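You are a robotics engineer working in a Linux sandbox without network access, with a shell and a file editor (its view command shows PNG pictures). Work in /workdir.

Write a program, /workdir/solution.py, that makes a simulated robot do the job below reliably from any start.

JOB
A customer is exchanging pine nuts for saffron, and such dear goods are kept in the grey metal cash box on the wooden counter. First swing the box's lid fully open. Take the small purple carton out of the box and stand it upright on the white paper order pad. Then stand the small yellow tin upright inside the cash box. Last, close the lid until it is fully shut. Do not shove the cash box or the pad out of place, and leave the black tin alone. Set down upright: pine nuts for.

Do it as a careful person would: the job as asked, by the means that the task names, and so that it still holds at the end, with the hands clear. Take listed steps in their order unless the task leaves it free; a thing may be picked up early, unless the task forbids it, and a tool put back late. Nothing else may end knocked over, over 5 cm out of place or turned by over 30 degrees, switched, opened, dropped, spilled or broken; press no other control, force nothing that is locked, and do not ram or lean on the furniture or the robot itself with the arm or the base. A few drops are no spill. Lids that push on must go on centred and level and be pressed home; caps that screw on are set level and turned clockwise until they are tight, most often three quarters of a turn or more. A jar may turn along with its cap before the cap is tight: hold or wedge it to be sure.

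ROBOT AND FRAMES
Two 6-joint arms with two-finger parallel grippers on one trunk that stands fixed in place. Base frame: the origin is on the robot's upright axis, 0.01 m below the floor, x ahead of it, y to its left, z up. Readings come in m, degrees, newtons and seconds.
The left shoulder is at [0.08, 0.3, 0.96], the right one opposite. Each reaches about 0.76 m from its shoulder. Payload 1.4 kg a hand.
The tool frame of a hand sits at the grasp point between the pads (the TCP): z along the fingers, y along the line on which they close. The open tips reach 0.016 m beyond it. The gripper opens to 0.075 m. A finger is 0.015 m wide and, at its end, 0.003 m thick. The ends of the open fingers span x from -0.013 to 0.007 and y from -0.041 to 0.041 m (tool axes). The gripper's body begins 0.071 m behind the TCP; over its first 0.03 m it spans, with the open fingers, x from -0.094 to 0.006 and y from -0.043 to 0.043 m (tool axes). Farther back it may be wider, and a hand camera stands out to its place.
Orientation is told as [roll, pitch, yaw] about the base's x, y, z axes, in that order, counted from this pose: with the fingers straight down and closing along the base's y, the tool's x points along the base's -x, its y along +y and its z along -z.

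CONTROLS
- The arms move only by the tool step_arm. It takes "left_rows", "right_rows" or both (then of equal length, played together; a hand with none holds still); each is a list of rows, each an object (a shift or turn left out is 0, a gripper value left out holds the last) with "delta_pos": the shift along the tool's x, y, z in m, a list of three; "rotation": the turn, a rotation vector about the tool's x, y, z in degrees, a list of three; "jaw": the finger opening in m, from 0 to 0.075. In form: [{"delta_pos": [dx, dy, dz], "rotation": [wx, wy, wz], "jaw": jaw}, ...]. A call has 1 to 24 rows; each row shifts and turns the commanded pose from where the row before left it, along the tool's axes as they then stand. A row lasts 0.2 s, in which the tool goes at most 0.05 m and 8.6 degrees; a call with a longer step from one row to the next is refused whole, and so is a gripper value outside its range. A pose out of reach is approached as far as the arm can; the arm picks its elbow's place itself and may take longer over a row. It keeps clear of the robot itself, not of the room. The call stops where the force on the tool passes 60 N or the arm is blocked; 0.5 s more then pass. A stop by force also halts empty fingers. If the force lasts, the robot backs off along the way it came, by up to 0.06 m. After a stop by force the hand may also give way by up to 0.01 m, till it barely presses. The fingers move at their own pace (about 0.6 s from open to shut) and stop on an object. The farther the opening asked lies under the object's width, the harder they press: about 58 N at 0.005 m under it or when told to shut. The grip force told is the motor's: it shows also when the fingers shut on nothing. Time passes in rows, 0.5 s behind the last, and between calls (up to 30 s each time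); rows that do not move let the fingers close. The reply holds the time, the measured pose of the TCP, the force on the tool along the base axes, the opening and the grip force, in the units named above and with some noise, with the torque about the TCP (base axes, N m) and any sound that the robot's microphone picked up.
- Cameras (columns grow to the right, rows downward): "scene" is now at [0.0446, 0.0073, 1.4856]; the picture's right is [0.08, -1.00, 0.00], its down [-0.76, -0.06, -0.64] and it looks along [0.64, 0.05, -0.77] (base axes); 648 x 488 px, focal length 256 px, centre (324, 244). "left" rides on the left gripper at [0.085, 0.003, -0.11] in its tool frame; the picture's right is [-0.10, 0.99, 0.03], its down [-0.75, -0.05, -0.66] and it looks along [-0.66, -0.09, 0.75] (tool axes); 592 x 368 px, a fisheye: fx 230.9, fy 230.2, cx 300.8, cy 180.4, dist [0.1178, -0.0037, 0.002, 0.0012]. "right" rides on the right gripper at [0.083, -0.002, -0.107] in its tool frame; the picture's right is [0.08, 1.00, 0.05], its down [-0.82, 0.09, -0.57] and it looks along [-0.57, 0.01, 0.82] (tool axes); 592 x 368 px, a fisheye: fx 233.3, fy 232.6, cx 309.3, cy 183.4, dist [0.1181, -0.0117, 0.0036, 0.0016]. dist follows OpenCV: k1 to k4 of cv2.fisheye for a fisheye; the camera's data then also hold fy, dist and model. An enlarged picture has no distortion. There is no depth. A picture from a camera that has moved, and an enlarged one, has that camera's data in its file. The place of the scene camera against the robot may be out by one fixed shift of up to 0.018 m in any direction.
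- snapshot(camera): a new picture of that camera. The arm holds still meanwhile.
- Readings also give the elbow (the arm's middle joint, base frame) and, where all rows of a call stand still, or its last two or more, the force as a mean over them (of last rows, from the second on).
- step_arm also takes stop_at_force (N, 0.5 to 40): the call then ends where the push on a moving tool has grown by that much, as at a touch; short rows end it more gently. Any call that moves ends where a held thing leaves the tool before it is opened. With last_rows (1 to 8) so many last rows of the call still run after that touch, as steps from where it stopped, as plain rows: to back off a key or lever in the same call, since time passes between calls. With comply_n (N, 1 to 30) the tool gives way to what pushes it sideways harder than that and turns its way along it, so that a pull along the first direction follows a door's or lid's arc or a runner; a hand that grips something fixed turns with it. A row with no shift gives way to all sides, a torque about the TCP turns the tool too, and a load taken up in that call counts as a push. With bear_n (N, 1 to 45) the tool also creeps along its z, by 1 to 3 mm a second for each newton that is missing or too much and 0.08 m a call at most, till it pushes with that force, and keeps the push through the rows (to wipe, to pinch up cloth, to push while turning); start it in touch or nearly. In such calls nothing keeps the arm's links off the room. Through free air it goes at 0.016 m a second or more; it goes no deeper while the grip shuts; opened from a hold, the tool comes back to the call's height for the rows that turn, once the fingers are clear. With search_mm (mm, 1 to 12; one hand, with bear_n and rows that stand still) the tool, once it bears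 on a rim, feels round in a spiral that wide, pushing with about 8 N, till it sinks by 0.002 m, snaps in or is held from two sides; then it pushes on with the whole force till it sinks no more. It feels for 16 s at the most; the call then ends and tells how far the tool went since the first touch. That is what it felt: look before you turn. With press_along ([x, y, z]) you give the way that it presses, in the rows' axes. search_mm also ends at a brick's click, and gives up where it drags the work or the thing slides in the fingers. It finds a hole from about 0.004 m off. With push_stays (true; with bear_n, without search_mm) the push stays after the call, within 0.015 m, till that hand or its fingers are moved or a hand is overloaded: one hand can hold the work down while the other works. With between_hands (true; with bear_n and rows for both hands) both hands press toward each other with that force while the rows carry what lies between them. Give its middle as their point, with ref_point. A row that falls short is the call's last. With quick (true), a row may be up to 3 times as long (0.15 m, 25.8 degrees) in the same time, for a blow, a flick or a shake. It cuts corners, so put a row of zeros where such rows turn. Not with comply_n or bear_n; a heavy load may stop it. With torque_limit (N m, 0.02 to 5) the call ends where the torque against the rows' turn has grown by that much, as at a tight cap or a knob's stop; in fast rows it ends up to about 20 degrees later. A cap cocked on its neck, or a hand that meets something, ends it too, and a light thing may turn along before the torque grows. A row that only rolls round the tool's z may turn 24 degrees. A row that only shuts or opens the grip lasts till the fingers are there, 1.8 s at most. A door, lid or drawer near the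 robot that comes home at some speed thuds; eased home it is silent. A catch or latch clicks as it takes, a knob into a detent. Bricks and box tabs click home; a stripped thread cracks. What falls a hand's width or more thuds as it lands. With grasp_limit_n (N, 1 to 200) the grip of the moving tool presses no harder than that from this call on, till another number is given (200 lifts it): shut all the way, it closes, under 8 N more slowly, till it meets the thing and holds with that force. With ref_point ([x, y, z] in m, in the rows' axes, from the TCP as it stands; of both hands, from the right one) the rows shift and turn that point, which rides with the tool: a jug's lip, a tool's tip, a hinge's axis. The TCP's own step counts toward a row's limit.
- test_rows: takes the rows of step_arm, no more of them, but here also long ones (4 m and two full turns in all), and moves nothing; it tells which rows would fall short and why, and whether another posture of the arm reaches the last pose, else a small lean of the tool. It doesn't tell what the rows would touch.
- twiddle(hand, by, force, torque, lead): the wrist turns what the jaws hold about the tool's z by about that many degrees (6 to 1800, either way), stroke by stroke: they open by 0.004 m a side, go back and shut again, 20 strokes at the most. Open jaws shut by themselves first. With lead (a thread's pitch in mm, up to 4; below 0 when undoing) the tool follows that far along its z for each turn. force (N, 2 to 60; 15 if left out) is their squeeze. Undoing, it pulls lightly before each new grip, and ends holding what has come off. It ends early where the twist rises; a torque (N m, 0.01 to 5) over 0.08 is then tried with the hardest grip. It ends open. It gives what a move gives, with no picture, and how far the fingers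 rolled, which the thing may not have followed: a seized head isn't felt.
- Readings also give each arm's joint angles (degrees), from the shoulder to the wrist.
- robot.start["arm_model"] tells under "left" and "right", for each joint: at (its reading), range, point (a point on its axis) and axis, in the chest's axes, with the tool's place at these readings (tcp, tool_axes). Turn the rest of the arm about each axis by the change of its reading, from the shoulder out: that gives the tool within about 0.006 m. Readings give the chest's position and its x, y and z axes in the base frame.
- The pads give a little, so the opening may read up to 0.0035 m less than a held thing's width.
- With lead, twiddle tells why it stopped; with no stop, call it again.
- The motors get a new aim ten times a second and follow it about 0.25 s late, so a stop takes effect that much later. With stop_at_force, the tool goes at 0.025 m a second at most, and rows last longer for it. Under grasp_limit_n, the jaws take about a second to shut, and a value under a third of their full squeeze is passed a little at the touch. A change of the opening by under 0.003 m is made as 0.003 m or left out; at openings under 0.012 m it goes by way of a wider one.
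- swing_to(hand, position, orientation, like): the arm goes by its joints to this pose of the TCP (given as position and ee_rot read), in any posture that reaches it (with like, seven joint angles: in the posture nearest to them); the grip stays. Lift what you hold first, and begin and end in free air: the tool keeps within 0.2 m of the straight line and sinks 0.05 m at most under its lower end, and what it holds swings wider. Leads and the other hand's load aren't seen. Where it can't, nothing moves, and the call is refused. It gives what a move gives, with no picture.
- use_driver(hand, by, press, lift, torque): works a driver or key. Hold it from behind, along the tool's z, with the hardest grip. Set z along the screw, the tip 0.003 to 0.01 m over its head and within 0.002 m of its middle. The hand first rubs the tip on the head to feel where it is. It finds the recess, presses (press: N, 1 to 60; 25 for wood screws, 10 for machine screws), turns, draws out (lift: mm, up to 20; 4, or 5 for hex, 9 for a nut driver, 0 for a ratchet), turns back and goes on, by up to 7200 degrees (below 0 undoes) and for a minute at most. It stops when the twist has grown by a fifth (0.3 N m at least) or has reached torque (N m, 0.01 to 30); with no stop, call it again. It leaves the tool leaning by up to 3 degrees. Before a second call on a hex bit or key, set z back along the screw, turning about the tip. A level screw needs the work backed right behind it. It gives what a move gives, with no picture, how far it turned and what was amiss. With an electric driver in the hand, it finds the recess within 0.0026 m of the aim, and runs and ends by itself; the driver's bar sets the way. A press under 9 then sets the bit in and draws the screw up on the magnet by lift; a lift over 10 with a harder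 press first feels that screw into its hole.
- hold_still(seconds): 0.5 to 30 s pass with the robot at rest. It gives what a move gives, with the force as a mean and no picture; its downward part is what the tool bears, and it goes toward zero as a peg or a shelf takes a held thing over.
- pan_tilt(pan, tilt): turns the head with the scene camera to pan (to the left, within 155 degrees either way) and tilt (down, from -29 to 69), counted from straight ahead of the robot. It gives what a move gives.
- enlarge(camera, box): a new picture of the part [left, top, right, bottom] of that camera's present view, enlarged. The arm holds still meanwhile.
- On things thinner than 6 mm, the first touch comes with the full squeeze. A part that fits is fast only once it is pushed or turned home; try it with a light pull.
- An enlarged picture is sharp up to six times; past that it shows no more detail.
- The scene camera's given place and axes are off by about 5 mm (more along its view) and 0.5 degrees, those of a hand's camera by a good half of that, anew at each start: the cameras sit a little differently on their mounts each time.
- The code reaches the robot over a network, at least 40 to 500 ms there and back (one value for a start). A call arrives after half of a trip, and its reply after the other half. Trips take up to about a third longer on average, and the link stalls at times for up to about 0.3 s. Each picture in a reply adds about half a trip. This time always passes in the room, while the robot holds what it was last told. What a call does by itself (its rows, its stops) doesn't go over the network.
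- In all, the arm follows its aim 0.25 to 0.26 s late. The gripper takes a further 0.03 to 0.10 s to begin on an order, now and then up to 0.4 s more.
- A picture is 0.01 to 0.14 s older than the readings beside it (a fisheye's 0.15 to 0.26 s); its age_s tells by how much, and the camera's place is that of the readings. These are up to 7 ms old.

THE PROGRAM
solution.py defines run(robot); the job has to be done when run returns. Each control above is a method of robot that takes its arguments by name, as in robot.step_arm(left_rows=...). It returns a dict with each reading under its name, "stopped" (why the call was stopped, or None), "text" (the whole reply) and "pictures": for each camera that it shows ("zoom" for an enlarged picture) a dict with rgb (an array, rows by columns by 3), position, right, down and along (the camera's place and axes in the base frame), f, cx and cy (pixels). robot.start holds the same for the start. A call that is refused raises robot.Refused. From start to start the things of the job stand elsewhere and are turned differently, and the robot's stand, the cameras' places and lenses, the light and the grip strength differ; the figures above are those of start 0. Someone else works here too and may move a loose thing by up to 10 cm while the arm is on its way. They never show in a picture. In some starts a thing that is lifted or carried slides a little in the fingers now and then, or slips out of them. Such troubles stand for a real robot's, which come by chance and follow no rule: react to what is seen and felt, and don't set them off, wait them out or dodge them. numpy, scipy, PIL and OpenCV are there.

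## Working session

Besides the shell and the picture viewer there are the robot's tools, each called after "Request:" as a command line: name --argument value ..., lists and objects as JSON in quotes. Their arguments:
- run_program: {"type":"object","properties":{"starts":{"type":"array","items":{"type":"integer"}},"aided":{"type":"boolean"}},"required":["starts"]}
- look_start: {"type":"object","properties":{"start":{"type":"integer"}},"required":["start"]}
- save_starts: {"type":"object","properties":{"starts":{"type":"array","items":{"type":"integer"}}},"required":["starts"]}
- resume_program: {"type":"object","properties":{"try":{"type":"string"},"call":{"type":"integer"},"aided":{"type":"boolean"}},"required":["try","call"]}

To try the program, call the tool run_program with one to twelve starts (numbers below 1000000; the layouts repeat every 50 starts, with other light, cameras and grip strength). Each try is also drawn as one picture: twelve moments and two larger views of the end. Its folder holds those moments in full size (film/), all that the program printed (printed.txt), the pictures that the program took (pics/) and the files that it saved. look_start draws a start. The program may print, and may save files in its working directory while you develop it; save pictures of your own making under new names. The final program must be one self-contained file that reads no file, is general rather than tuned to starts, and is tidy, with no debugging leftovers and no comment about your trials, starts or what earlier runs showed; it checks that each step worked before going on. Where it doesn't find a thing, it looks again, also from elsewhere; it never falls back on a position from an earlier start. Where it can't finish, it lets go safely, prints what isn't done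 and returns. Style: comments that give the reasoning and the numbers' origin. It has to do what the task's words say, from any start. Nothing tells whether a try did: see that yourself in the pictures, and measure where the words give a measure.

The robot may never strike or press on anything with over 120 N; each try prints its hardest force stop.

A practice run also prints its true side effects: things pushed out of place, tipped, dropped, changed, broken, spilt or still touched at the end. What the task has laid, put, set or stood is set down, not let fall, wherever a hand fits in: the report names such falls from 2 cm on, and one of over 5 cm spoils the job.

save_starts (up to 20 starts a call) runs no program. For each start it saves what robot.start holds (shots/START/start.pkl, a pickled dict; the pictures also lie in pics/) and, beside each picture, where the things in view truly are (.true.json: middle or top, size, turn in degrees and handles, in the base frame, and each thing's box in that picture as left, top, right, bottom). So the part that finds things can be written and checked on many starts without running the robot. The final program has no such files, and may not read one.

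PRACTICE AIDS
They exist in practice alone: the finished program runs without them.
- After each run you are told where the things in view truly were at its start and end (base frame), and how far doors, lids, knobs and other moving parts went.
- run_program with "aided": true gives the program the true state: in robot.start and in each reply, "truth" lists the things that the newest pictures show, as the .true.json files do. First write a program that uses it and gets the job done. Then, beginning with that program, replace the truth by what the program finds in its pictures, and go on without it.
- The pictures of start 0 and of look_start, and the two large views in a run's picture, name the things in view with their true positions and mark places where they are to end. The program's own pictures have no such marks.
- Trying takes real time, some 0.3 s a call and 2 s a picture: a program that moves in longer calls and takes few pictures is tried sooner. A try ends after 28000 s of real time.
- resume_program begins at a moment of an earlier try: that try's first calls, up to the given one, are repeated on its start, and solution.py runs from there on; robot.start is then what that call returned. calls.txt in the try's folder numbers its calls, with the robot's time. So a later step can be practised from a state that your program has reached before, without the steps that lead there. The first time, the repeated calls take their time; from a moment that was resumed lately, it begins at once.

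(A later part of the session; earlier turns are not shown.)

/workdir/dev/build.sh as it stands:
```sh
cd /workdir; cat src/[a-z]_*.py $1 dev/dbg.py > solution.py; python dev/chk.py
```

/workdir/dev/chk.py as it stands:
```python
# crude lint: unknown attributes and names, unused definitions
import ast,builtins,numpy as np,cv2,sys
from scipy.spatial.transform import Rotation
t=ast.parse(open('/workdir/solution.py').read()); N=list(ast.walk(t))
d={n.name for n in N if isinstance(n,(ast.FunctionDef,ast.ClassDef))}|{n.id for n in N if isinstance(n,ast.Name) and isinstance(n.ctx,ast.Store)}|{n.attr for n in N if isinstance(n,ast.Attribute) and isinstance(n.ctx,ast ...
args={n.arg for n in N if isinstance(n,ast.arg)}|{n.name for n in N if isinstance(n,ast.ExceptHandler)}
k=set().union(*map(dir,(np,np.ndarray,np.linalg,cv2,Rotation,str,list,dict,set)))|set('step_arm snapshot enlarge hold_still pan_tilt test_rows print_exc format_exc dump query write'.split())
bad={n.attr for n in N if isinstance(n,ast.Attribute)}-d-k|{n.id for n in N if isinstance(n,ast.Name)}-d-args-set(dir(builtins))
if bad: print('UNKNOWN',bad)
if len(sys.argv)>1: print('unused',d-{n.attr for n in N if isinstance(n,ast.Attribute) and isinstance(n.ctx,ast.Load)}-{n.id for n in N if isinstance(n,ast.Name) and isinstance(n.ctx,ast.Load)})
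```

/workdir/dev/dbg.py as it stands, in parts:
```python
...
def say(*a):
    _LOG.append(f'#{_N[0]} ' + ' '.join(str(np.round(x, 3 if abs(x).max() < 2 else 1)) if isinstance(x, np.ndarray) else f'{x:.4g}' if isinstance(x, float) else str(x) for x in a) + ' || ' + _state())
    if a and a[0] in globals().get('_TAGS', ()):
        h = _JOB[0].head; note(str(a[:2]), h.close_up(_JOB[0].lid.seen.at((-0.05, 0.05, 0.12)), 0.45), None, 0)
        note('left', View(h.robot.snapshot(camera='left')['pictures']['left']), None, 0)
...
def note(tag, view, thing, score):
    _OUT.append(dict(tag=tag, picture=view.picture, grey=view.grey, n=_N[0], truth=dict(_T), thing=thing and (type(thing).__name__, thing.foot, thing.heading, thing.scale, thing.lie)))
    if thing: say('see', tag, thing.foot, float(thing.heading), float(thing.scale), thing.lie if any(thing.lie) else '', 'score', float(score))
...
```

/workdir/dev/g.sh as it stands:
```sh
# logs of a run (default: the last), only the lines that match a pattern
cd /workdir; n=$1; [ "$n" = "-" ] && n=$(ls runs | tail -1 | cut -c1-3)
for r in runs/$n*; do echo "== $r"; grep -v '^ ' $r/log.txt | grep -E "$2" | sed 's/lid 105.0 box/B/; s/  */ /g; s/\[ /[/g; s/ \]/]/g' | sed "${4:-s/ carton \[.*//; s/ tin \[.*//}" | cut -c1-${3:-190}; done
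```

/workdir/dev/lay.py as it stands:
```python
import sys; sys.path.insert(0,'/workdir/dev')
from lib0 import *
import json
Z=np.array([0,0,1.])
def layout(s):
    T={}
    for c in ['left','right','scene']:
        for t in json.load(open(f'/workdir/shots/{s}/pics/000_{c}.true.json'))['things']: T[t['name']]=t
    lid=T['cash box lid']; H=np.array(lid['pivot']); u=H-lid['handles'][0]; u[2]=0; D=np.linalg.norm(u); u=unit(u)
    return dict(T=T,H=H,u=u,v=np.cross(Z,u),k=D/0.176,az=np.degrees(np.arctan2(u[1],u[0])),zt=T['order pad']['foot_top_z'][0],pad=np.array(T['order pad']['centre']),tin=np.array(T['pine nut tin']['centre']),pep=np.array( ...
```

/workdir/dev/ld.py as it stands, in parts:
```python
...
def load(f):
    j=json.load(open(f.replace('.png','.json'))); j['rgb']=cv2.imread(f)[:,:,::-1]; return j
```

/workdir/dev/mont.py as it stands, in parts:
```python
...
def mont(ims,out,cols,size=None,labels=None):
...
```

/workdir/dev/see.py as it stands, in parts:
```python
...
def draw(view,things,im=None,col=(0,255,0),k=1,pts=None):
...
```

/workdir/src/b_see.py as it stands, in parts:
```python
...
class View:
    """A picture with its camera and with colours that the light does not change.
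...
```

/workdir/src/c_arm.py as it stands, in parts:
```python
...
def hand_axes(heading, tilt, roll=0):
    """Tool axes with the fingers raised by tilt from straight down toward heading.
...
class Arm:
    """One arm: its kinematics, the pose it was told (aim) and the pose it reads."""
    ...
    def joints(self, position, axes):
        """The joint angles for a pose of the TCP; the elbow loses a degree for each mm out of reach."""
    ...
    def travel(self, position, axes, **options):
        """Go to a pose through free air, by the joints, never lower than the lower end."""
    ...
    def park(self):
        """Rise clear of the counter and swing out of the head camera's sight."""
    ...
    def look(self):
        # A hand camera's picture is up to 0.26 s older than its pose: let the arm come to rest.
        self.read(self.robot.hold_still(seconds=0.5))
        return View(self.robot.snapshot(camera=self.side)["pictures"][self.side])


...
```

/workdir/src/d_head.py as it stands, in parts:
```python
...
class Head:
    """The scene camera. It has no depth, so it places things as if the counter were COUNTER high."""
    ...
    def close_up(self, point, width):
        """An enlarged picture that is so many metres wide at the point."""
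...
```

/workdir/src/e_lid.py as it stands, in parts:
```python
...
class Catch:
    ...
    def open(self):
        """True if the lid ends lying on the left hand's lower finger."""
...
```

Request:
run_program --starts '[97,101,103,104,105,107,108,110]' --aided true

```text
start 97: the program ran to its end; ended at 446 s after 320 calls; force stops 0; side effects: none; picture: runs/092_start97/film.png
truly, at the start (base frame, m): cash box lid middle [0.588, 0.12, 0.962], turned to -0.0 degrees (shut 0.0, open 105.0); order pad middle [0.553, -0.09, 0.895], turned -88.0 degrees; pine nut tin middle [0.418, 0.072, 0.921], turned -85.0 degrees; pepper tin middle [0.412, -0.253, 0.921], turned 43.0 degrees; cash box middle [0.59, 0.12, 0.916], turned -113.0 degrees; cash register total key middle [0.604, -0.434, 1.059], slid to -0.0 (shut 0.0, open 0.004); card terminal clear key middle [0.441, -0.78, 0.944], slid to -0.0 (shut 0.0, open 0.004); cash register drawer middle [0.613, -0.428, 0.925], slid to 0.0 (shut 0.0, open 0.24); cash register drawer release key middle [0.614, -0.33, 1.059], slid to -0.0 (shut 0.0, open 0.004); card terminal 7 key middle [0.476, -0.784, 0.944], slid to -0.0 (shut 0.0, open 0.004); cash register parsley key middle [0.654, -0.438, 1.059], slid to -0.0 (shut 0.0, open 0.004); card terminal 0 key middle [0.438, -0.814, 0.944], slid to -0.0 (shut 0.0, open 0.004); cash register void key middle [0.618, -0.278, 1.059], slid to -0.0 (shut 0.0, open 0.004); cash register chestnuts key middle [0.659, -0.386, 1.059], slid to -0.0 (shut 0.0, open 0.004); card terminal 4 key middle [0.511, -0.787, 0.944], slid to -0.0 (shut 0.0, open 0.004); card terminal 8 key middle [0.473, -0.817, 0.944], slid to -0.0 (shut 0.0, open 0.004)
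truly, at the end (base frame, m): cash box lid middle [0.598, 0.106, 0.962], turned to -0.0 degrees (shut 0.0, open 105.0); saffron carton middle [0.556, -0.091, 0.928], turned 44.0 degrees; order pad middle [0.553, -0.09, 0.895], turned -88.0 degrees; pine nut tin middle [0.599, 0.103, 0.925], turned -97.0 degrees; cash box top [0.6, 0.105, 0.895], turned -115.0 degrees; pepper tin middle [0.412, -0.253, 0.921], turned 43.0 degrees; cash register total key middle [0.604, -0.434, 1.059], slid to -0.0 (shut 0.0, open 0.004); cash register drawer release key middle [0.614, -0.33, 1.059], slid to -0.0 (shut 0.0, open 0.004); cash register void key middle [0.618, -0.278, 1.059], slid to -0.0 (shut 0.0, open 0.004); cash register parsley key middle [0.654, -0.438, 1.059], slid to -0.0 (shut 0.0, open 0.004); cash register drawer middle [0.613, -0.428, 0.925], slid to 0.0 (shut 0.0, open 0.24); cash register chestnuts key middle [0.659, -0.386, 1.059], slid to -0.0 (shut 0.0, open 0.004); cash register juice key middle [0.663, -0.334, 1.059], slid to -0.0 (shut 0.0, open 0.004); cash register bag key middle [0.668, -0.283, 1.059], slid to -0.0 (shut 0.0, open 0.004); card terminal clear key middle [0.441, -0.78, 0.944], slid to -0.0 (shut 0.0, open 0.004); cash register delivery key middle [0.704, -0.442, 1.059], slid to -0.0 (shut 0.0, open 0.004)
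truly, parts that move: cash box lid turns from 0 (shut) to 105 (open) degrees: -0 at the start, -0 to 105 on the way, -0 at the end; cash register total key slides from 0 (shut) to 4 (open) mm: -0 at the start, -0 to -0 on the way, -0 at the end; card terminal clear key slides from 0 (shut) to 4 (open) mm: -0 at the start, -0 to -0 on the way, -0 at the end; cash register drawer slides from 0 (shut) to 240 (open) mm: 0 at the start, 0 to 0 on the way, 0 at the end; cash register drawer release key slides from 0 (shut) to 4 (open) mm: -0 at the start, -0 to -0 on the way, -0 at the end; card terminal 7 key slides from 0 (shut) to 4 (open) mm: -0 at the start, -0 to -0 on the way, -0 at the end; cash register parsley key slides from 0 (shut) to 4 (open) mm: -0 at the start, -0 to -0 on the way, -0 at the end; card terminal 0 key slides from 0 (shut) to 4 (open) mm: -0 at the start, -0 to -0 on the way, -0 at the end
Done.

start 101: the program ran to its end; ended at 372 s after 263 calls; force stops 0; side effects: none; picture: runs/092_start101/film.png
truly, at the start (base frame, m): cash box lid middle [0.527, 0.048, 0.977], turned to -0.0 degrees (shut 0.0, open 105.0); saffron carton middle [0.509, 0.046, 0.929], turned 96.0 degrees; order pad middle [0.62, -0.232, 0.901], turned -168.0 degrees; pine nut tin middle [0.396, -0.221, 0.926], turned 134.0 degrees; pepper tin middle [0.419, -0.331, 0.926], turned 69.0 degrees; cash box middle [0.53, 0.048, 0.924], turned -84.0 degrees; cash register void key middle [0.648, -0.371, 1.065], slid to -0.0 (shut 0.0, open 0.004); cash register drawer middle [0.665, -0.521, 0.931], slid to 0.0 (shut 0.0, open 0.24); cash register drawer release key middle [0.651, -0.423, 1.065], slid to -0.0 (shut 0.0, open 0.004);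 cash register total key middle [0.657, -0.527, 1.065], slid to -0.0 (shut 0.0, open 0.004); cash register bag key middle [0.698, -0.369, 1.065], slid to -0.0 (shut 0.0, open 0.004); cash register juice key middle [0.701, -0.42, 1.065], slid to -0.0 (shut 0.0, open 0.004)
truly, at the end (base frame, m): cash box lid middle [0.533, 0.05, 0.977], turned to -0.0 degrees (shut 0.0, open 105.0); saffron carton middle [0.624, -0.22, 0.933], turned 90.0 degrees; order pad middle [0.625, -0.233, 0.901], turned -167.0 degrees; pine nut tin middle [0.512, 0.044, 0.93], turned 131.0 degrees; pepper tin middle [0.419, -0.331, 0.926], turned 69.0 degrees; cash register drawer release key middle [0.651, -0.423, 1.065], slid to -0.0 (shut 0.0, open 0.004); cash register void key middle [0.648, -0.371, 1.065], slid to -0.0 (shut 0.0, open 0.004); cash register total key middle [0.657, -0.527, 1.065], slid to -0.0 (shut 0.0, open 0.004); cash register juice key middle [0.701, -0.42, 1.065], slid to -0.0 (shut 0.0, open 0.004); cash register bag key middle [0.698, -0.369, 1.065], slid to -0.0 (shut 0.0, open 0.004); cash register chestnuts key middle [0.704, -0.472, 1.065], slid to -0.0 (shut 0.0, open 0.004); cash register drawer middle [0.665, -0.521, 0.931], slid to 0.0 (shut 0.0, open 0.24); cash register parsley key middle [0.707, -0.524, 1.065], slid to -0.0 (shut 0.0, open 0.004)
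truly, parts that move: cash box lid turns from 0 (shut) to 105 (open) degrees: -0 at the start, -0 to 105 on the way, -0 at the end; cash register void key slides from 0 (shut) to 4 (open) mm: -0 at the start, -0 to -0 on the way, -0 at the end; cash register drawer slides from 0 (shut) to 240 (open) mm: 0 at the start, 0 to 0 on the way, 0 at the end; cash register drawer release key slides from 0 (shut) to 4 (open) mm: -0 at the start, -0 to -0 on the way, -0 at the end; cash register total key slides from 0 (shut) to 4 (open) mm: -0 at the start, -0 to -0 on the way, -0 at the end; cash register bag key slides from 0 (shut) to 4 (open) mm: -0 at the start, -0 to -0 on the way, -0 at the end; cash register juice key slides from 0 (shut) to 4 (open) mm: -0 at the start, -0 to -0 on the way, -0 at the end; cash register chestnuts key slides from 0 (shut) to 4 (open) mm: -0 at the start, -0 to -0 on the way, -0 at the end
Done.

start 103: the program ran to its end; ended at 718 s after 375 calls; force stops 0; side effects: none; picture: runs/092_start103/film.png
truly, at the start (base frame, m): cash box lid middle [0.505, 0.123, 0.969], turned to -0.0 degrees (shut 0.0, open 105.0); saffron carton middle [0.488, 0.122, 0.928], turned 91.0 degrees; order pad middle [0.597, -0.168, 0.899], turned -45.0 degrees; pine nut tin middle [0.432, -0.118, 0.924], turned 15.0 degrees; pepper tin middle [0.387, -0.269, 0.924], turned 87.0 degrees; cash box middle [0.507, 0.123, 0.921], turned -89.0 degrees; cash register drawer middle [0.627, -0.498, 0.93], slid to 0.0 (shut 0.0, open 0.24); cash register void key middle [0.615, -0.348, 1.064], slid to -0.0 (shut 0.0, open 0.004); cash register drawer release key middle [0.616, -0.4, 1.064], slid to -0.0 (shut 0.0, open 0.004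); cash register total key middle [0.619, -0.504, 1.064], slid to -0.0 (shut 0.0, open 0.004); cash register bag key middle [0.665, -0.347, 1.064], slid to -0.0 (shut 0.0, open 0.004); cash register juice key middle [0.666, -0.399, 1.064], slid to -0.0 (shut 0.0, open 0.004); cash register chestnuts key middle [0.667, -0.451, 1.064], slid to -0.0 (shut 0.0, open 0.004); cash register parsley key middle [0.669, -0.502, 1.064], slid to -0.0 (shut 0.0, open 0.004)
truly, at the end (base frame, m): cash box lid middle [0.645, 0.125, 1.024], turned to 105.0 degrees (shut 0.0, open 105.0); saffron carton middle [0.598, -0.157, 0.933], turned 105.0 degrees; order pad middle [0.597, -0.168, 0.899], turned -45.0 degrees; pine nut tin middle [0.432, -0.118, 0.924], turned 15.0 degrees; cash box top [0.52, 0.124, 0.899], turned -89.0 degrees; pepper tin middle [0.387, -0.269, 0.924], turned 87.0 degrees; cash register drawer release key middle [0.616, -0.4, 1.064], slid to -0.0 (shut 0.0, open 0.004); cash register void key middle [0.615, -0.348, 1.064], slid to -0.0 (shut 0.0, open 0.004); cash register total key middle [0.619, -0.504, 1.064], slid to -0.0 (shut 0.0, open 0.004); cash register juice key middle [0.666, -0.399, 1.064], slid to -0.0 (shut 0.0, open 0.004); cash register chestnuts key middle [0.667, -0.451, 1.064], slid to -0.0 (shut 0.0, open 0.004); cash register bag key middle [0.665, -0.347, 1.064], slid to -0.0 (shut 0.0, open 0.004); cash register parsley key middle [0.669, -0.502, 1.064], slid to -0.0 (shut 0.0, open 0.004); cash register drawer middle [0.627, -0.498, 0.93], slid to 0.0 (shut 0.0, open 0.24); cash register wine key middle [0.716, -0.397, 1.064], slid to -0.0 (shut 0.0, open 0.004); cash register oil key middle [0.717, -0.449, 1.064], slid to -0.0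 (shut 0.0, open 0.004)
truly, parts that move: cash box lid turns from 0 (shut) to 105 (open) degrees: -0 at the start, -0 to 105 on the way, 105 at the end; cash register drawer slides from 0 (shut) to 240 (open) mm: 0 at the start, 0 to 0 on the way, 0 at the end; cash register void key slides from 0 (shut) to 4 (open) mm: -0 at the start, -0 to -0 on the way, -0 at the end; cash register drawer release key slides from 0 (shut) to 4 (open) mm: -0 at the start, -0 to -0 on the way, -0 at the end; cash register total key slides from 0 (shut) to 4 (open) mm: -0 at the start, -0 to -0 on the way, -0 at the end; cash register bag key slides from 0 (shut) to 4 (open) mm: -0 at the start, -0 to -0 on the way, -0 at the end; cash register juice key slides from 0 (shut) to 4 (open) mm: -0 at the start, -0 to -0 on the way, -0 at the end; cash register chestnuts key slides from 0 (shut) to 4 (open) mm: -0 at the start, -0 to -0 on the way, -0 at the end
Not done: stand the tin in the box, shut the lid (the yellow tin does not get to its place).

start 104: the program ran to its end; ended at 195 s after 146 calls; force stops 0; side effects: none; picture: runs/092_start104/film.png
truly, at the start (base frame, m): cash box lid middle [0.654, 0.168, 0.99], turned to -0.0 degrees (shut 0.0, open 105.0); saffron carton middle [0.635, 0.168, 0.944], turned 90.0 degrees; order pad middle [0.662, -0.06, 0.914], turned -57.0 degrees; pine nut tin middle [0.493, -0.117, 0.939], turned 6.0 degrees; pepper tin middle [0.489, -0.195, 0.939], turned 89.0 degrees; cash box middle [0.656, 0.168, 0.938], turned -90.0 degrees; cash register drawer middle [0.721, -0.411, 0.944], slid to 0.0 (shut 0.0, open 0.24)
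truly, at the end (base frame, m): cash box lid middle [0.805, 0.163, 1.051], turned to 105.0 degrees (shut 0.0, open 105.0); saffron carton middle [0.699, 0.168, 0.944], turned 90.0 degrees; order pad middle [0.662, -0.06, 0.914], turned -57.0 degrees; pine nut tin middle [0.493, -0.117, 0.939], turned 6.0 degrees; cash box top [0.668, 0.169, 0.914], turned -93.0 degrees; pepper tin middle [0.489, -0.195, 0.939], turned 89.0 degrees; cash register total key middle [0.712, -0.417, 1.078], slid to -0.0 (shut 0.0, open 0.004)
truly, parts that move: cash box lid turns from 0 (shut) to 105 (open) degrees: -0 at the start, -0 to 105 on the way, 105 at the end; cash register drawer slides from 0 (shut) to 240 (open) mm: 0 at the start, 0 to 0 on the way, 0 at the end; cash register drawer release key slides from 0 (shut) to 4 (open) mm: -0 at the start, -0 to -0 on the way, -0 at the end; cash register void key slides from 0 (shut) to 4 (open) mm: -0 at the start, -0 to -0 on the way, -0 at the end; cash register total key slides from 0 (shut) to 4 (open) mm: -0 at the start, -0 to -0 on the way, -0 at the end; cash register juice key slides from 0 (shut) to 4 (open) mm: -0 at the start, -0 to -0 on the way, -0 at the end; cash register chestnuts key slides from 0 (shut) to 4 (open) mm: -0 at the start, -0 to -0 on the way, -0 at the end; cash register bag key slides from 0 (shut) to 4 (open) mm: -0 at the start, -0 to -0 on the way, -0 at the end
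Not done: stand the carton on the pad, stand the tin in the box, shut the lid (no hand can bring the purple carton to its place).

start 105: the program ran to its end; ended at 449 s after 289 calls; force stops 0; side effects: none; picture: runs/092_start105/film.png
truly, at the start (base frame, m): cash box lid middle [0.453, 0.084, 0.968], turned to -0.0 degrees (shut 0.0, open 105.0); saffron carton middle [0.435, 0.08, 0.926], turned 104.0 degrees; order pad middle [0.583, -0.133, 0.895], turned 142.0 degrees; pine nut tin middle [0.368, -0.167, 0.922], turned 52.0 degrees; pepper tin middle [0.363, -0.312, 0.922], turned 44.0 degrees; cash box middle [0.455, 0.085, 0.918], turned -76.0 degrees; cash register total key middle [0.644, -0.451, 1.06], slid to -0.0 (shut 0.0, open 0.004); cash register drawer release key middle [0.632, -0.348, 1.06], slid to -0.0 (shut 0.0, open 0.004); cash register void key middle [0.626, -0.296, 1.06], slid to -0.0 (shut 0.0, open 0.004); cash register drawer middle [0.652, -0.444, 0.926], slid to 0.0 (shut 0.0, open 0.24)
truly, at the end (base frame, m): cash box lid middle [0.465, 0.085, 0.968], turned to -0.0 degrees (shut 0.0, open 105.0); saffron carton middle [0.593, -0.134, 0.93], turned 105.0 degrees; order pad middle [0.586, -0.131, 0.895], turned 142.0 degrees; pine nut tin middle [0.457, 0.092, 0.926], turned 81.0 degrees; pepper tin middle [0.363, -0.312, 0.922], turned 44.0 degrees; cash register drawer release key middle [0.632, -0.348, 1.06], slid to -0.0 (shut 0.0, open 0.004); cash register total key middle [0.644, -0.451, 1.06], slid to -0.0 (shut 0.0, open 0.004); cash register void key middle [0.626, -0.296, 1.06], slid to -0.0 (shut 0.0, open 0.004); cash register chestnuts key middle [0.688, -0.394, 1.06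], slid to -0.0 (shut 0.0, open 0.004); cash register juice key middle [0.682, -0.342, 1.06], slid to -0.0 (shut 0.0, open 0.004); cash register parsley key middle [0.694, -0.446, 1.06], slid to -0.0 (shut 0.0, open 0.004); cash register drawer middle [0.652, -0.444, 0.926], slid to 0.0 (shut 0.0, open 0.24); cash register bag key middle [0.676, -0.291, 1.06], slid to -0.0 (shut 0.0, open 0.004); cash box middle [0.468, 0.085, 0.918], turned -79.0 degrees
truly, parts that move: cash box lid turns from 0 (shut) to 105 (open) degrees: -0 at the start, -0 to 105 on the way, -0 at the end; cash register total key slides from 0 (shut) to 4 (open) mm: -0 at the start, -0 to -0 on the way, -0 at the end; cash register drawer release key slides from 0 (shut) to 4 (open) mm: -0 at the start, -0 to -0 on the way, -0 at the end; cash register void key slides from 0 (shut) to 4 (open) mm: -0 at the start, -0 to -0 on the way, -0 at the end; cash register drawer slides from 0 (shut) to 240 (open) mm: 0 at the start, 0 to 0 on the way, 0 at the end; cash register chestnuts key slides from 0 (shut) to 4 (open) mm: -0 at the start, -0 to -0 on the way, -0 at the end; cash register juice key slides from 0 (shut) to 4 (open) mm: -0 at the start, -0 to -0 on the way, -0 at the end; cash register parsley key slides from 0 (shut) to 4 (open) mm: -0 at the start, -0 to -0 on the way, -0 at the end
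Done.

start 107: the program ran to its end; ended at 244 s after 195 calls; force stops 0; side effects: none; picture: runs/092_start107/film.png
truly, at the start (base frame, m): cash box lid middle [0.581, 0.03, 0.965], turned to -0.0 degrees (shut 0.0, open 105.0); saffron carton middle [0.565, 0.028, 0.926], turned 95.0 degrees; order pad middle [0.631, -0.208, 0.896], turned 97.0 degrees; pine nut tin middle [0.529, -0.283, 0.921], turned -80.0 degrees; pepper tin middle [0.439, -0.346, 0.921], turned 68.0 degrees; cash box middle [0.584, 0.03, 0.917], turned -85.0 degrees; cash register void key middle [0.671, -0.401, 1.061], slid to -0.0 (shut 0.0, open 0.004); cash register drawer release key middle [0.672, -0.453, 1.061], slid to -0.0 (shut 0.0, open 0.004)
truly, at the end (base frame, m): cash box lid middle [0.718, 0.037, 1.019], turned to 105.0 degrees (shut 0.0, open 105.0); saffron carton middle [0.636, -0.035, 0.926], turned 93.0 degrees; order pad middle [0.631, -0.208, 0.896], turned 97.0 degrees; pine nut tin middle [0.529, -0.283, 0.921], turned -80.0 degrees; cash box top [0.595, 0.032, 0.896], turned -88.0 degrees; pepper tin middle [0.439, -0.346, 0.921], turned 68.0 degrees; cash register void key middle [0.671, -0.401, 1.061], slid to -0.0 (shut 0.0, open 0.004); cash register drawer release key middle [0.672, -0.453, 1.061], slid to -0.0 (shut 0.0, open 0.004); cash register total key middle [0.674, -0.557, 1.061], slid to -0.0 (shut 0.0, open 0.004); cash register bag key middle [0.721, -0.4, 1.061], slid to -0.0 (shut 0.0, open 0.004); cash register juice key middle [0.722, -0.452, 1.061], slid to -0.0 (shut 0.0, open 0.004)
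truly, parts that move: cash box lid turns from 0 (shut) to 105 (open) degrees: -0 at the start, -0 to 105 on the way, 105 at the end; cash register void key slides from 0 (shut) to 4 (open) mm: -0 at the start, -0 to -0 on the way, -0 at the end; cash register drawer release key slides from 0 (shut) to 4 (open) mm: -0 at the start, -0 to -0 on the way, -0 at the end; cash register bag key slides from 0 (shut) to 4 (open) mm: -0 at the start, -0 to -0 on the way, -0 at the end; cash register total key slides from 0 (shut) to 4 (open) mm: -0 at the start, -0 to -0 on the way, -0 at the end; cash register juice key slides from 0 (shut) to 4 (open) mm: -0 at the start, -0 to -0 on the way, -0 at the end; cash register granita key slides from 0 (shut) to 4 (open) mm: -0 at the start, -0 to -0 on the way, -0 at the end; cash register chestnuts key slides from 0 (shut) to 4 (open) mm: -0 at the start, -0 to -0 on the way, -0 at the end
Not done: stand the carton on the pad, stand the tin in the box, shut the lid (no hand can bring the purple carton to its place).

start 108: the program ran to its end; ended at 370 s after 262 calls; force stops 0; side effects: none; picture: runs/092_start108/film.png
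truly, at the start (base frame, m): cash box lid middle [0.539, 0.045, 0.985], turned to -0.0 degrees (shut 0.0, open 105.0); saffron carton middle [0.52, 0.043, 0.938], turned 99.0 degrees; order pad middle [0.562, -0.25, 0.909], turned 101.0 degrees; pine nut tin middle [0.47, -0.231, 0.934], turned -113.0 degrees; pepper tin middle [0.371, -0.344, 0.934], turned 78.0 degrees; cash box middle [0.541, 0.046, 0.933], turned -81.0 degrees; cash register drawer release key middle [0.603, -0.475, 1.073], slid to -0.0 (shut 0.0, open 0.004); cash register void key middle [0.605, -0.423, 1.073], slid to -0.0 (shut 0.0, open 0.004); cash register total key middle [0.6, -0.579, 1.073], slid to -0.0 (shut 0.0, open 0.004); cash register drawer middle [0.608, -0.573, 0.939], slid to 0.0 (shut 0.0, open 0.24); cash register juice key middle [0.653, -0.477, 1.073], slid to -0.0 (shut 0.0, open 0.004); cash register chestnuts key middle [0.651, -0.529, 1.073], slid to -0.0 (shut 0.0, open 0.004); cash register bag key middle [0.655, -0.425, 1.073], slid to -0.0 (shut 0.0, open 0.004); cash register parsley key middle [0.65, -0.581, 1.073], slid to -0.0 (shut 0.0, open 0.004)
truly, at the end (base frame, m): cash box lid middle [0.544, 0.048, 0.985], turned to -0.0 degrees (shut 0.0, open 105.0); saffron carton middle [0.563, -0.249, 0.942], turned 46.0 degrees; order pad middle [0.562, -0.25, 0.909], turned 101.0 degrees; pine nut tin middle [0.521, 0.057, 0.938], turned -114.0 degrees; pepper tin middle [0.371, -0.344, 0.934], turned 78.0 degrees; cash register void key middle [0.605, -0.423, 1.073], slid to -0.0 (shut 0.0, open 0.004); cash register drawer release key middle [0.603, -0.475, 1.073], slid to -0.0 (shut 0.0, open 0.004); cash register total key middle [0.6, -0.579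, 1.073], slid to -0.0 (shut 0.0, open 0.004); cash register bag key middle [0.655, -0.425, 1.073], slid to -0.0 (shut 0.0, open 0.004); cash register juice key middle [0.653, -0.477, 1.073], slid to -0.0 (shut 0.0, open 0.004); cash register chestnuts key middle [0.651, -0.529, 1.073], slid to -0.0 (shut 0.0, open 0.004); cash register drawer middle [0.608, -0.573, 0.939], slid to 0.0 (shut 0.0, open 0.24); cash register parsley key middle [0.65, -0.581, 1.073], slid to -0.0 (shut 0.0, open 0.004); cash register granita key middle [0.705, -0.426, 1.073], slid to -0.0 (shut 0.0, open 0.004); cash register wine key middle [0.703, -0.478, 1.073], slid to -0.0 (shut 0.0, open 0.004); cash register oil key middle [0.701, -0.53, 1.073], slid to -0.0 (shut 0.0, open 0.004)
truly, parts that move: cash box lid turns from 0 (shut) to 105 (open) degrees: -0 at the start, -0 to 105 on the way, -0 at the end; cash register drawer release key slides from 0 (shut) to 4 (open) mm: -0 at the start, -0 to -0 on the way, -0 at the end; cash register void key slides from 0 (shut) to 4 (open) mm: -0 at the start, -0 to -0 on the way, -0 at the end; cash register total key slides from 0 (shut) to 4 (open) mm: -0 at the start, -0 to -0 on the way, -0 at the end; cash register drawer slides from 0 (shut) to 240 (open) mm: 0 at the start, 0 to 0 on the way, 0 at the end; cash register juice key slides from 0 (shut) to 4 (open) mm: -0 at the start, -0 to -0 on the way, -0 at the end; cash register chestnuts key slides from 0 (shut) to 4 (open) mm: -0 at the start, -0 to -0 on the way, -0 at the end; cash register bag key slides from 0 (shut) to 4 (open) mm: -0 at the start, -0 to -0 on the way, -0 at the end
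Done.

start 110: the program ran to its end; ended at 537 s after 350 calls; force stops 0; side effects: none; picture: runs/092_start110/film.png
truly, at the start (base frame, m): cash box lid middle [0.551, 0.044, 0.977], turned to -0.0 degrees (shut 0.0, open 105.0); saffron carton middle [0.533, 0.047, 0.931], turned 80.0 degrees; order pad middle [0.553, -0.229, 0.9], turned 89.0 degrees; pine nut tin middle [0.4, -0.175, 0.925], turned 51.0 degrees; pepper tin middle [0.39, -0.324, 0.925], turned 107.0 degrees; cash box middle [0.553, 0.043, 0.924], turned -100.0 degrees; cash register drawer release key middle [0.61, -0.446, 1.065], slid to -0.0 (shut 0.0, open 0.004); cash register void key middle [0.612, -0.394, 1.065], slid to -0.0 (shut 0.0, open 0.004); cash register total key middle [0.606, -0.55, 1.065], slid to -0.0 (shut 0.0, open 0.004); cash register drawer middle [0.615, -0.544, 0.93], slid to 0.0 (shut 0.0, open 0.24); cash register juice key middle [0.66, -0.448, 1.065], slid to -0.0 (shut 0.0, open 0.004); cash register chestnuts key middle [0.658, -0.5, 1.065], slid to -0.0 (shut 0.0, open 0.004); cash register bag key middle [0.662, -0.396, 1.065], slid to -0.0 (shut 0.0, open 0.004); cash register parsley key middle [0.656, -0.552, 1.065], slid to -0.0 (shut 0.0, open 0.004)
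truly, at the end (base frame, m): cash box lid middle [0.569, 0.038, 0.977], turned to -0.0 degrees (shut 0.0, open 105.0); saffron carton middle [0.554, -0.219, 0.935], turned 9.0 degrees; order pad middle [0.553, -0.229, 0.9], turned 89.0 degrees; pine nut tin middle [0.529, 0.033, 0.929], turned 64.0 degrees; pepper tin middle [0.39, -0.324, 0.925], turned 107.0 degrees; cash register drawer release key middle [0.61, -0.446, 1.065], slid to -0.0 (shut 0.0, open 0.004); cash register void key middle [0.612, -0.394, 1.065], slid to -0.0 (shut 0.0, open 0.004); cash register total key middle [0.606, -0.55, 1.065], slid to -0.0 (shut 0.0, open 0.004); cash register juice key middle [0.66, -0.448, 1.065], slid to -0.0 (shut 0.0, open 0.004); cash register bag key middle [0.662, -0.396, 1.065], slid to -0.0 (shut 0.0, open 0.004); cash register chestnuts key middle [0.658, -0.5, 1.065], slid to -0.0 (shut 0.0, open 0.004); cash register drawer middle [0.615, -0.544, 0.93], slid to 0.0 (shut 0.0, open 0.24); cash register parsley key middle [0.656, -0.552, 1.065], slid to -0.0 (shut 0.0, open 0.004); cash register wine key middle [0.71, -0.45, 1.065], slid to -0.0 (shut 0.0, open 0.004); cash register granita key middle [0.712, -0.398, 1.065], slid to -0.0 (shut 0.0, open 0.004); cash register oil key middle [0.708, -0.502, 1.065], slid to -0.0 (shut 0.0, open 0.004)
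truly, parts that move: cash box lid turns from 0 (shut) to 105 (open) degrees: -0 at the start, -0 to 105 on the way, -0 at the end; cash register drawer release key slides from 0 (shut) to 4 (open) mm: -0 at the start, -0 to -0 on the way, -0 at the end; cash register void key slides from 0 (shut) to 4 (open) mm: -0 at the start, -0 to -0 on the way, -0 at the end; cash register total key slides from 0 (shut) to 4 (open) mm: -0 at the start, -0 to -0 on the way, -0 at the end; cash register drawer slides from 0 (shut) to 240 (open) mm: 0 at the start, 0 to 0 on the way, 0 at the end; cash register juice key slides from 0 (shut) to 4 (open) mm: -0 at the start, -0 to -0 on the way, -0 at the end; cash register chestnuts key slides from 0 (shut) to 4 (open) mm: -0 at the start, -0 to -0 on the way, -0 at the end; cash register bag key slides from 0 (shut) to 4 (open) mm: -0 at the start, -0 to -0 on the way, -0 at the end
Done.
```

```bash
cd /workdir && for s in 103 104 107; do sh dev/g.sh 092_start$s 'plan|gripped|standing|!!|sight|held up|offset|pushed' 190 's/xxx//' | head -32; done; for s in 97 101 105 108 110; do sh dev/g.sh 092_start$s 'plan|!!|pull [0-9]+ False|pushed|lip ' 150 ; done
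```

```text
== runs/092_start103
#122 held up [4.9 4.8 7.9 11.6 15.2 18.9] || lid 0.1 box 11,1 y0 t1 carton [0.499, 0.124, 0.93] t1 y91
#160 pushed [12.3 1.8 0.] || B 13,1 y0 t0
#169 plan direct 43 42.93 ('right', 0.0618) [50.5 12.2 93.4 0.4 55.] [59.6 -16.1 94.2 15. 55.] || B 13,1 y0 t0
#173 sight [-12.6 2.4 7.] -0.8663 0.7918 0.6833 || B 13,1 y0 t0
#173 offset [-4.1 2.5 7.] || B 13,1 y0 t0
#176 sight [-0.08 0.803 -1.203] -0.1231 0.6201 0.6167 || B 13,1 y0 t0
#176 !! range right -8.355 [52.6 66.4 10.6 61.7 -40.3 36.5] || B 13,1 y0 t0
#177 !! range right -6.071 [52.8 65.2 12.9 60.9 -40.5 36.7] || B 13,1 y0 t0
#178 !! range right -5.692 [53. 65. 13.3 60.8 -40.6 36.9] || B 13,1 y0 t0
#186 held up [2.7 5. 6.4 -2.8 1.1 5.1 9.3] || B 13,1 y0 t0
#189 sight [1.261 -1.475 -0.628] -0.2772 0.6338 0.6083 || B 13,1 y0 t0
#189 !! range right -8.426 [52.6 66.6 10.6 61.7 -40.4 36.5] || B 13,1 y0 t0
#190 !! range right -7.631 [53. 66.1 11.4 61.6 -40.6 36.9] || B 13,1 y0 t0
#191 !! range right -5.942 [53.2 65.2 13.1 60.9 -40.8 37.1] || B 13,1 y0 t0
#201 held up [7.6 7.2 9.8 9.4 5.5 6.5 10.8 14.4 18.1] || B 13,1 y0 t0
#204 sight [0.556 -0.614 0.244] -0.2387 0.6623 0.6083 || B 13,1 y0 t0
#219 gripped 0.065 0.0618 || B 13,1 y0 t0 carton [0.501, 0.123, 0.928] t0 y91
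#241 held up [0.9 0.7 0.1 0.2 0.7 0.8 1.8 5.2 8.9 12.9] || B 13,1 y0 t0 carton [0.598, -0.157, 0.933] t0 y105
#241 standing [5.7 2. -13.1] || B 13,1 y0 t0
#252 plan direct 10 10.49 ('left', 0.0452) [43.2 -11.7 93.6 -45. 40.] [52.3 12.1 94. -15. 40.] || B 13,1 y0 t0
#256 sight [-20.6 -0. -13.4] 0 0.1261 0 || B 13,1 y0 t0
#262 plan direct 11 10.53 ('left', 0.0451) [43.2 -11.7 93.6 -45. 40.] [52.3 12.1 94. -15. 40.] || B 13,1 y0 t0
#266 sight [-26.3 -5. -13.3] 0 0.1055 0 || B 13,1 y0 t0
#272 plan direct 10 10.49 ('left', 0.0452) [43.2 -11.7 93.6 -45. 40.] [52.3 12.1 94. -15. 40.] || B 13,1 y0 t0
#276 sight [-18.6 3.2 -10.4] 1.983e-07 0.1869 0.2 || B 13,1 y0 t0
#282 plan direct 10 10.5 ('left', 0.0452) [43.2 -11.7 93.6 -45. 40.] [52.3 12.1 94. -15. 40.] || B 13,1 y0 t0
#286 sight [-20.5 -0.1 -13.5] 0 0.1545 0 || B 13,1 y0 t0
#292 plan direct 11 10.52 ('left', 0.0451) [43.2 -11.7 93.6 -45. 40.] [52.3 12.1 94. -15. 40.] || B 13,1 y0 t0
#296 sight [-26.2 -5.3 -13.5] 0 0.1516 0 || B 13,1 y0 t0
#302 plan direct 10 10.5 ('left', 0.0452) [43.2 -11.7 93.6 -45. 40.] [52.3 12.1 94. -15. 40.] || B 13,1 y0 t0
#306 sight [-26.2 -5.3 -13.5] 0 0.1462 0 || B 13,1 y0 t0
== runs/092_start104
#90 held up [6.9 6.4 8.2 7.8 7.8 7.5 10.3 14.2 18.3 22.1] || lid -0.0 box 5,2 y-1 t0
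#130 pushed [12. 3.3 0.] || B 12,1 y-3 t0
#139 plan direct inf 232 ('left', 0.0664) [71.2 16.5 93.8 0.1 55.] [54.6 -1.3 93.8 -60. 55.] || B 12,1 y-3 t0
== runs/092_start107
#132 held up [7.3 7.7 7.4 7.3 7. 10.4 14.1 17.9 21.6] || lid 0.1 box 8,3 y-2 t0
#171 pushed [9.8 7.1 0.] || B 11,2 y-3 t0
#180 plan direct 98 98.47 ('right', 0.0624) [63.2 -3.7 93.5 2.8 50.] [62.3 -20.6 94.2 -0. 50.] || B 11,2 y-3 t0
#183 sight [25.1 8.5 23.] 0.2742 0.8496 0.9667 || B 11,2 y-3 t0
#183 offset [24.7 8.4 23.] || B 11,2 y-3 t0
#188 plan direct inf inf None None None || B 11,2 y-3 t0
== runs/092_start97
#21 plan direct 38 37.66 ('right', 0.0475) [41.9 6.9 93.9 15. 32.] [47.5 -15.6 93.9 -30. 32.] || lid -0.0 box 0,0 y0 t0
#131 lip 0.0072 [3.3 4.8 11.2] || lid 0.0 box 7,-1 y-1 t0
#178 pushed [16.5 -7.9 0.] || B 16,-14 y-5 t0
#187 plan direct 32 32.3 ('left', 0.0623) [59.1 11. 93.5 -27.7 55.] [55.5 -9. 94.2 -45. 55.] || B 16,-14 y-5 t0
#243 plan direct 11 10.51 ('left', 0.0474) [47.4 -15.2 93.9 -45. 50.] [60.4 10.8 94.3 -15. 50.] || B 16,-14 y-5 t0
#299 pushed [1.5 2.1 0.] || B 16,-14 y-5 t0
#316 !! None ['heard: click'] || lid -0.0 box 10,-15 y-2 t0
== runs/092_start101
#87 lip 0.0082 [0.2 5.6 7.1] || lid -0.0 box 5,2 y-1 t0
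#134 pushed [5.3 3.5 0.] || B 6,2 y-1 t0
#143 plan direct 22 22.27 ('right', 0.0609) [50.7 4.5 93.3 5.7 45.] [61. -22.9 94.1 -0. 45.] || B 6,2 y-1 t0
#193 plan direct 35 35.43 ('right', 0.0456) [39. -21.8 93.7 15. 45.] [50. 4.6 94.1 15. 45.] || B 6,2 y-1 t0
#242 pushed [0.322 0.215 0.] || B 6,2 y-1 t0
#259 !! None ['heard: click'] || lid -0.0 box 6,2 y-1 t0
== runs/092_start105
#90 lip 0.0078 [-1.5 2.7 -6.6] || lid -0.0 box 5,2 y-1 t0
#140 pushed [10.5 4.3 0.] || B 13,0 y-3 t0
#149 plan direct 23 22.74 ('right', 0.0655) [44.3 7. 93.8 12. 45.] [57.7 -13.9 94.5 15. 45.] || B 13,0 y-3 t0
#208 plan direct 27 27.43 ('right', 0.0464) [36.4 -17.2 93.8 30. 40.] [45.7 7.8 94.2 15. 40.] || B 13,0 y-3 t0
#219 plan direct 18 18.04 ('right', 0.0462) [42.5 -24.5 93.8 -0. 32.] [45.6 7.9 94.2 30. 32.] || B 13,0 y-3 t0
#269 pushed [0.546 0.974 0.] || B 13,0 y-3 t0
#285 !! None ['heard: click'] || lid -0.0 box 13,0 y-3 t0
== runs/092_start108
#86 lip 0.0084 [-0.3 5.6 -2.1] || lid 0.0 box 4,2 y-1 t0
#134 pushed [5.3 3.7 0.] || B 5,2 y-1 t0
#143 plan direct 31 31.11 ('right', 0.0625) [52.8 3.5 93.5 8.3 45.] [56.4 -26.3 94.2 -45. 45.] || B 5,2 y-1 t0
#193 plan direct 14 14.26 ('right', 0.0473) [47.2 -24. 93.9 15. 45.] [52.1 3.6 94.3 15. 45.] || B 5,2 y-1 t0
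#242 pushed [0.308 0.317 0.] || B 5,2 y-1 t0
#259 !! None ['heard: click'] || lid -0.0 box 5,2 y-1 t0
== runs/092_start110
#76 lip 0.0086 [1. 5.4 3.7] || lid -0.0 box 6,1 y-2 t0
#129 pushed [19.2 -0.5 0.] || B 20,-6 y-4 t0
#138 plan direct inf 103.6 ('left', 0.0656) [62.2 11.2 93.8 -12.5 40.] [53.7 -1.2 94.2 -45. 40.] || B 20,-6 y-4 t0
#146 plan direct inf 139 ('left', 0.0656) [62.2 11.2 93.8 -12.5 45.] [54.2 1.4 94.2 -30. 45.] || B 20,-6 y-4 t0
#191 plan direct 48 48.41 ('right', 0.0346) [55.5 3. 93.7 56.9 40.] [55.9 -21.5 94.5 15. 40.] || B 20,-6 y-4 t0
#197 !! range right -6.438 [29.4 60.9 12.6 69.9 17.2 -21.7] || B 20,-6 y-4 t0
#198 !! range right -6.32 [29.1 60.8 12.7 69.9 17.4 -22.] || B 20,-6 y-4 t0
#242 plan direct 31 31.09 ('left', 0.0447) [40.7 -16.7 93.6 -60. 50.] [57.5 5.1 94. -15. 50.] || B 20,-6 y-4 t0
#252 plan direct 31 31.08 ('left', 0.0448) [40.7 -16.7 93.6 -60. 50.] [57.5 5.1 94. -15. 50.] || B 20,-6 y-4 t0
#276 !! stopped in row 8 (left hand): the held thing left the tool; the commanded pose is now the measured one [] || B 20,-6 y-4 t0
#282 plan direct 31 30.74 ('left', 0.0449) [36.7 -14.7 93.6 -60. 40.] [55.5 5.4 94. -15. 40.] || B 20,-6 y-4 t0
#330 pushed [0.89 -0.474 0.] || B 20,-6 y-4 t0
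#347 !! None ['heard: click'] || lid -0.0 box 19,-5 y-3 t0
```

```bash
cd /workdir && cat > dev/w2.py <<'E'
from see import *
import see
ims=[];names=[]
for a in sys.argv[2:]:
    r,n=a.split(':'); o=pickle.load(open(f'runs/{r}/out.pkl','rb'))
    for k in n.split(','):
        e=[e for e in o if e['n']<=int(k)][-1]; v=View(e['picture']); t=e['thing'] and getattr(see,e['thing'][0])(*e['thing'][1:])
        im=draw(v,[t]); ims.append(im[::-1,::-1].copy() if v.eye[2]<1.4 else im); names.append(f"{r[-3:]} #{e['n']} {e['tag']}"); print(names[-1],v.grey,v.wood_tint)
cols=int(sys.argv[1]); w=min(592,1700//cols); mont(ims,'pics/m.png',cols,(w,int(w*0.68)),names)
E
python dev/w2.py 3 092_start103:256,173 092_start104:139 092_start107:180,183 092_start110:138; for s in 104 107 110; do grep -o "^#[0-9]* [a-z]*\|carton \[.*\] t[0-9]* y[-0-9]*" runs/092_start$s/log.txt | grep -B1 "^carton" | grep -v "^--" | paste - - | cut -c1-70 | head -7; done
```

```text
103 #256 hand [ 0.02 -0.04] [0.26 0.21]
103 #173 hand [ 0.04 -0.14] [0.26 0.24]
104 #139 yellow tin [-0.02  0.  ] [0.24 0.33]
107 #180 yellow tin [0.06 0.12] [0.24 0.26]
107 #183 hand [-0.04  0.03] [0.3  0.32]
110 #138 yellow tin [-0.02 -0.05] [0.27 0.26]
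#7 see	carton [0.635, 0.168, 0.944] t0 y90 tin [0.493, -0.117, 0.939] 
#77 touched	carton [0.638, 0.169, 0.944] t0 y89
#78 lip	carton [0.64, 0.17, 0.944] t0 y89
#100 seat	carton [0.692, 0.17, 0.944] t0 y91
#107 pull	carton [0.693, 0.17, 0.944] t0 y91
#108 relaxed	carton [0.694, 0.17, 0.944] t0 y91
#109 propped	carton [0.695, 0.17, 0.944] t0 y91
#7 see	carton [0.565, 0.028, 0.926] t0 y95 tin [0.529, -0.283, 0.921] 
#56 touched	carton [0.63, -0.035, 0.926] t0 y96
#71 touched	carton [0.631, -0.035, 0.926] t0 y95
#76 see	carton [0.632, -0.035, 0.926] t0 y95
#94 touched	carton [0.632, -0.034, 0.926] t0 y95
#95 lip	carton [0.632, -0.034, 0.926] t0 y94
#119 touched	carton [0.634, -0.034, 0.926] t0 y93
#7 see	carton [0.533, 0.047, 0.931] t0 y80 tin [0.4, -0.175, 0.925] t0
#45 touched	carton [0.59, 0.112, 0.931] t0 y81
#75 touched	carton [0.594, 0.112, 0.931] t0 y80
#76 lip	carton [0.596, 0.112, 0.931] t0 y80
#103 pull	carton [0.597, 0.112, 0.931] t0 y80
#109 gone	carton [0.597, 0.111, 0.931] t0 y80
#114 lifter	carton [0.598, 0.111, 0.931] t0 y80
```

View /workdir/pics/m.png

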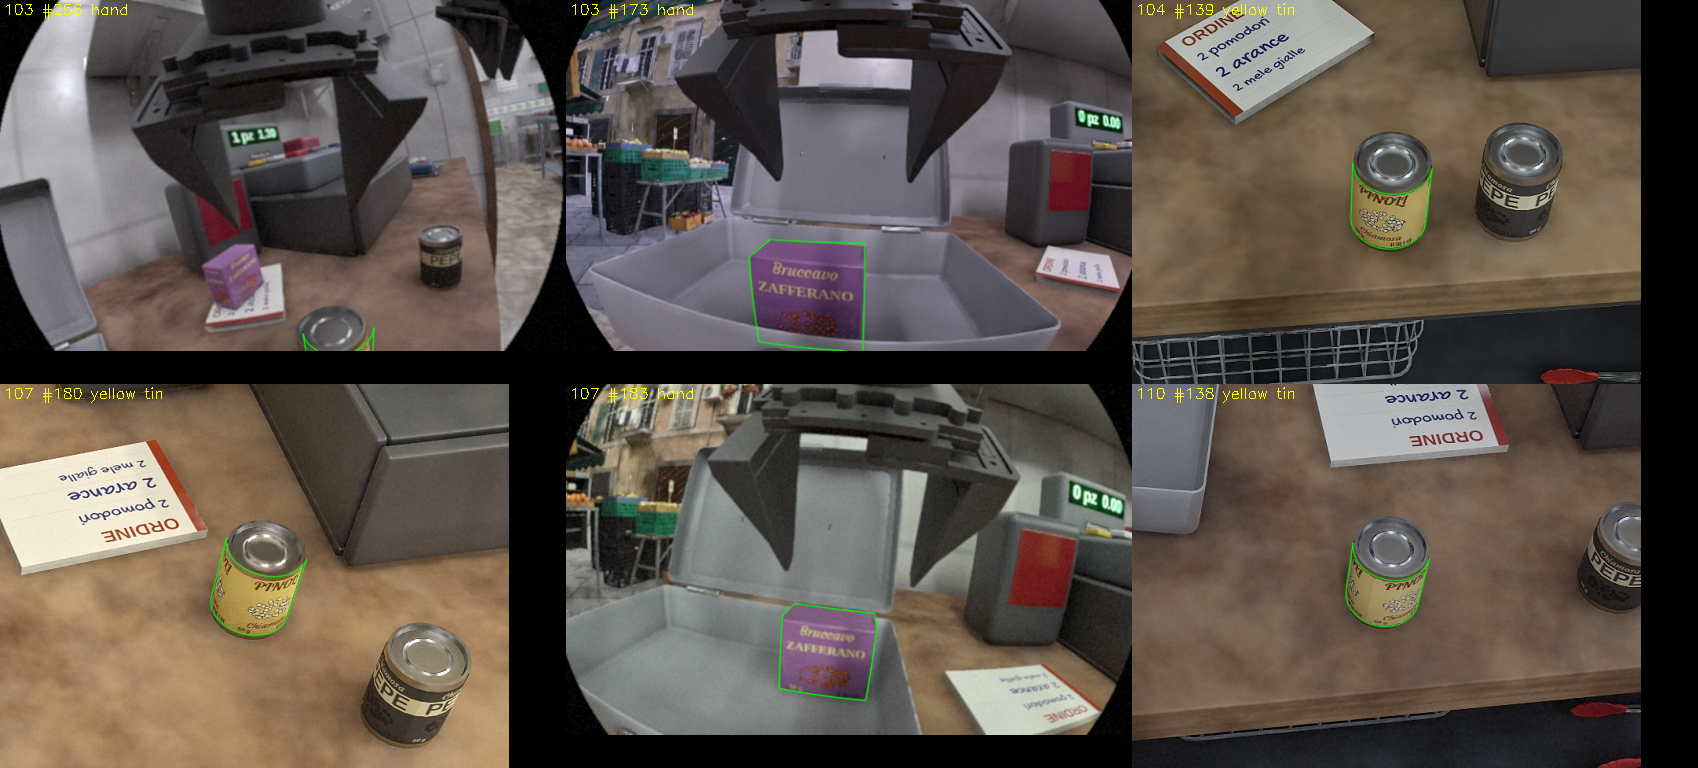

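```bash
cd /workdir && cat > dev/x_hand.py <<'E'
def run(robot):
    head = Head(robot); arms = Arm(robot, "left"), Arm(robot, "right")
    arms[1].park(); arms[0].park()
    for arm in arms:
        o = arm.outward
        for roll in (46, -44):
            p, a = np.array([0.40, -0.0 * o, 1.17]), hand_axes(-73 * o, 90, roll * o)
            say(arm.joints(p, a)); arm.travel(p, a)
            head.look(17 * o, 46)
            note((arm.position, arm.axes, View(robot.snapshot(camera=arm.side)['pictures'][arm.side]).eye), head.close_up(p - 0.09 * a[:, 2], 0.36), None, 0)
        arm.park()
E
sh dev/build.sh dev/x_hand.py
```

```text
UNKNOWN {'_JOB'}
```

Request:
run_program --starts '[104]' --aided true

```text
start 104: the program ran to its end; ended at 48 s after 28 calls; force stops 0; side effects: none; picture: runs/093_start104/film.png
truly, at the start (base frame, m): cash box lid middle [0.654, 0.168, 0.99], turned to -0.0 degrees (shut 0.0, open 105.0); saffron carton middle [0.635, 0.168, 0.944], turned 90.0 degrees; order pad middle [0.662, -0.06, 0.914], turned -57.0 degrees; pine nut tin middle [0.493, -0.117, 0.939], turned 6.0 degrees; pepper tin middle [0.489, -0.195, 0.939], turned 89.0 degrees; cash box middle [0.656, 0.168, 0.938], turned -90.0 degrees; cash register drawer middle [0.721, -0.411, 0.944], slid to 0.0 (shut 0.0, open 0.24)
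truly, at the end (base frame, m): cash box lid middle [0.654, 0.168, 0.99], turned to -0.0 degrees (shut 0.0, open 105.0); order pad middle [0.662, -0.06, 0.914], turned -57.0 degrees; pine nut tin middle [0.493, -0.117, 0.939], turned 6.0 degrees; pepper tin middle [0.489, -0.195, 0.939], turned 89.0 degrees; cash register total key middle [0.712, -0.417, 1.078], slid to -0.0 (shut 0.0, open 0.004)
truly, parts that move: cash box lid turns from 0 (shut) to 105 (open) degrees: -0 at the start, -0 to -0 on the way, -0 at the end; cash register drawer slides from 0 (shut) to 240 (open) mm: 0 at the start, 0 to 0 on the way, 0 at the end; cash register drawer release key slides from 0 (shut) to 4 (open) mm: -0 at the start, -0 to -0 on the way, -0 at the end; cash register void key slides from 0 (shut) to 4 (open) mm: -0 at the start, -0 to -0 on the way, -0 at the end; cash register total key slides from 0 (shut) to 4 (open) mm: -0 at the start, -0 to -0 on the way, -0 at the end; cash register bag key slides from 0 (shut) to 4 (open) mm: -0 at the start, -0 to -0 on the way, -0 at the end; cash register juice key slides from 0 (shut) to 4 (open) mm: -0 at the start, -0 to -0 on the way, -0 at the end; cash register chestnuts key slides from 0 (shut) to 4 (open) mm: -0 at the start, -0 to -0 on the way, -0 at the end
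```

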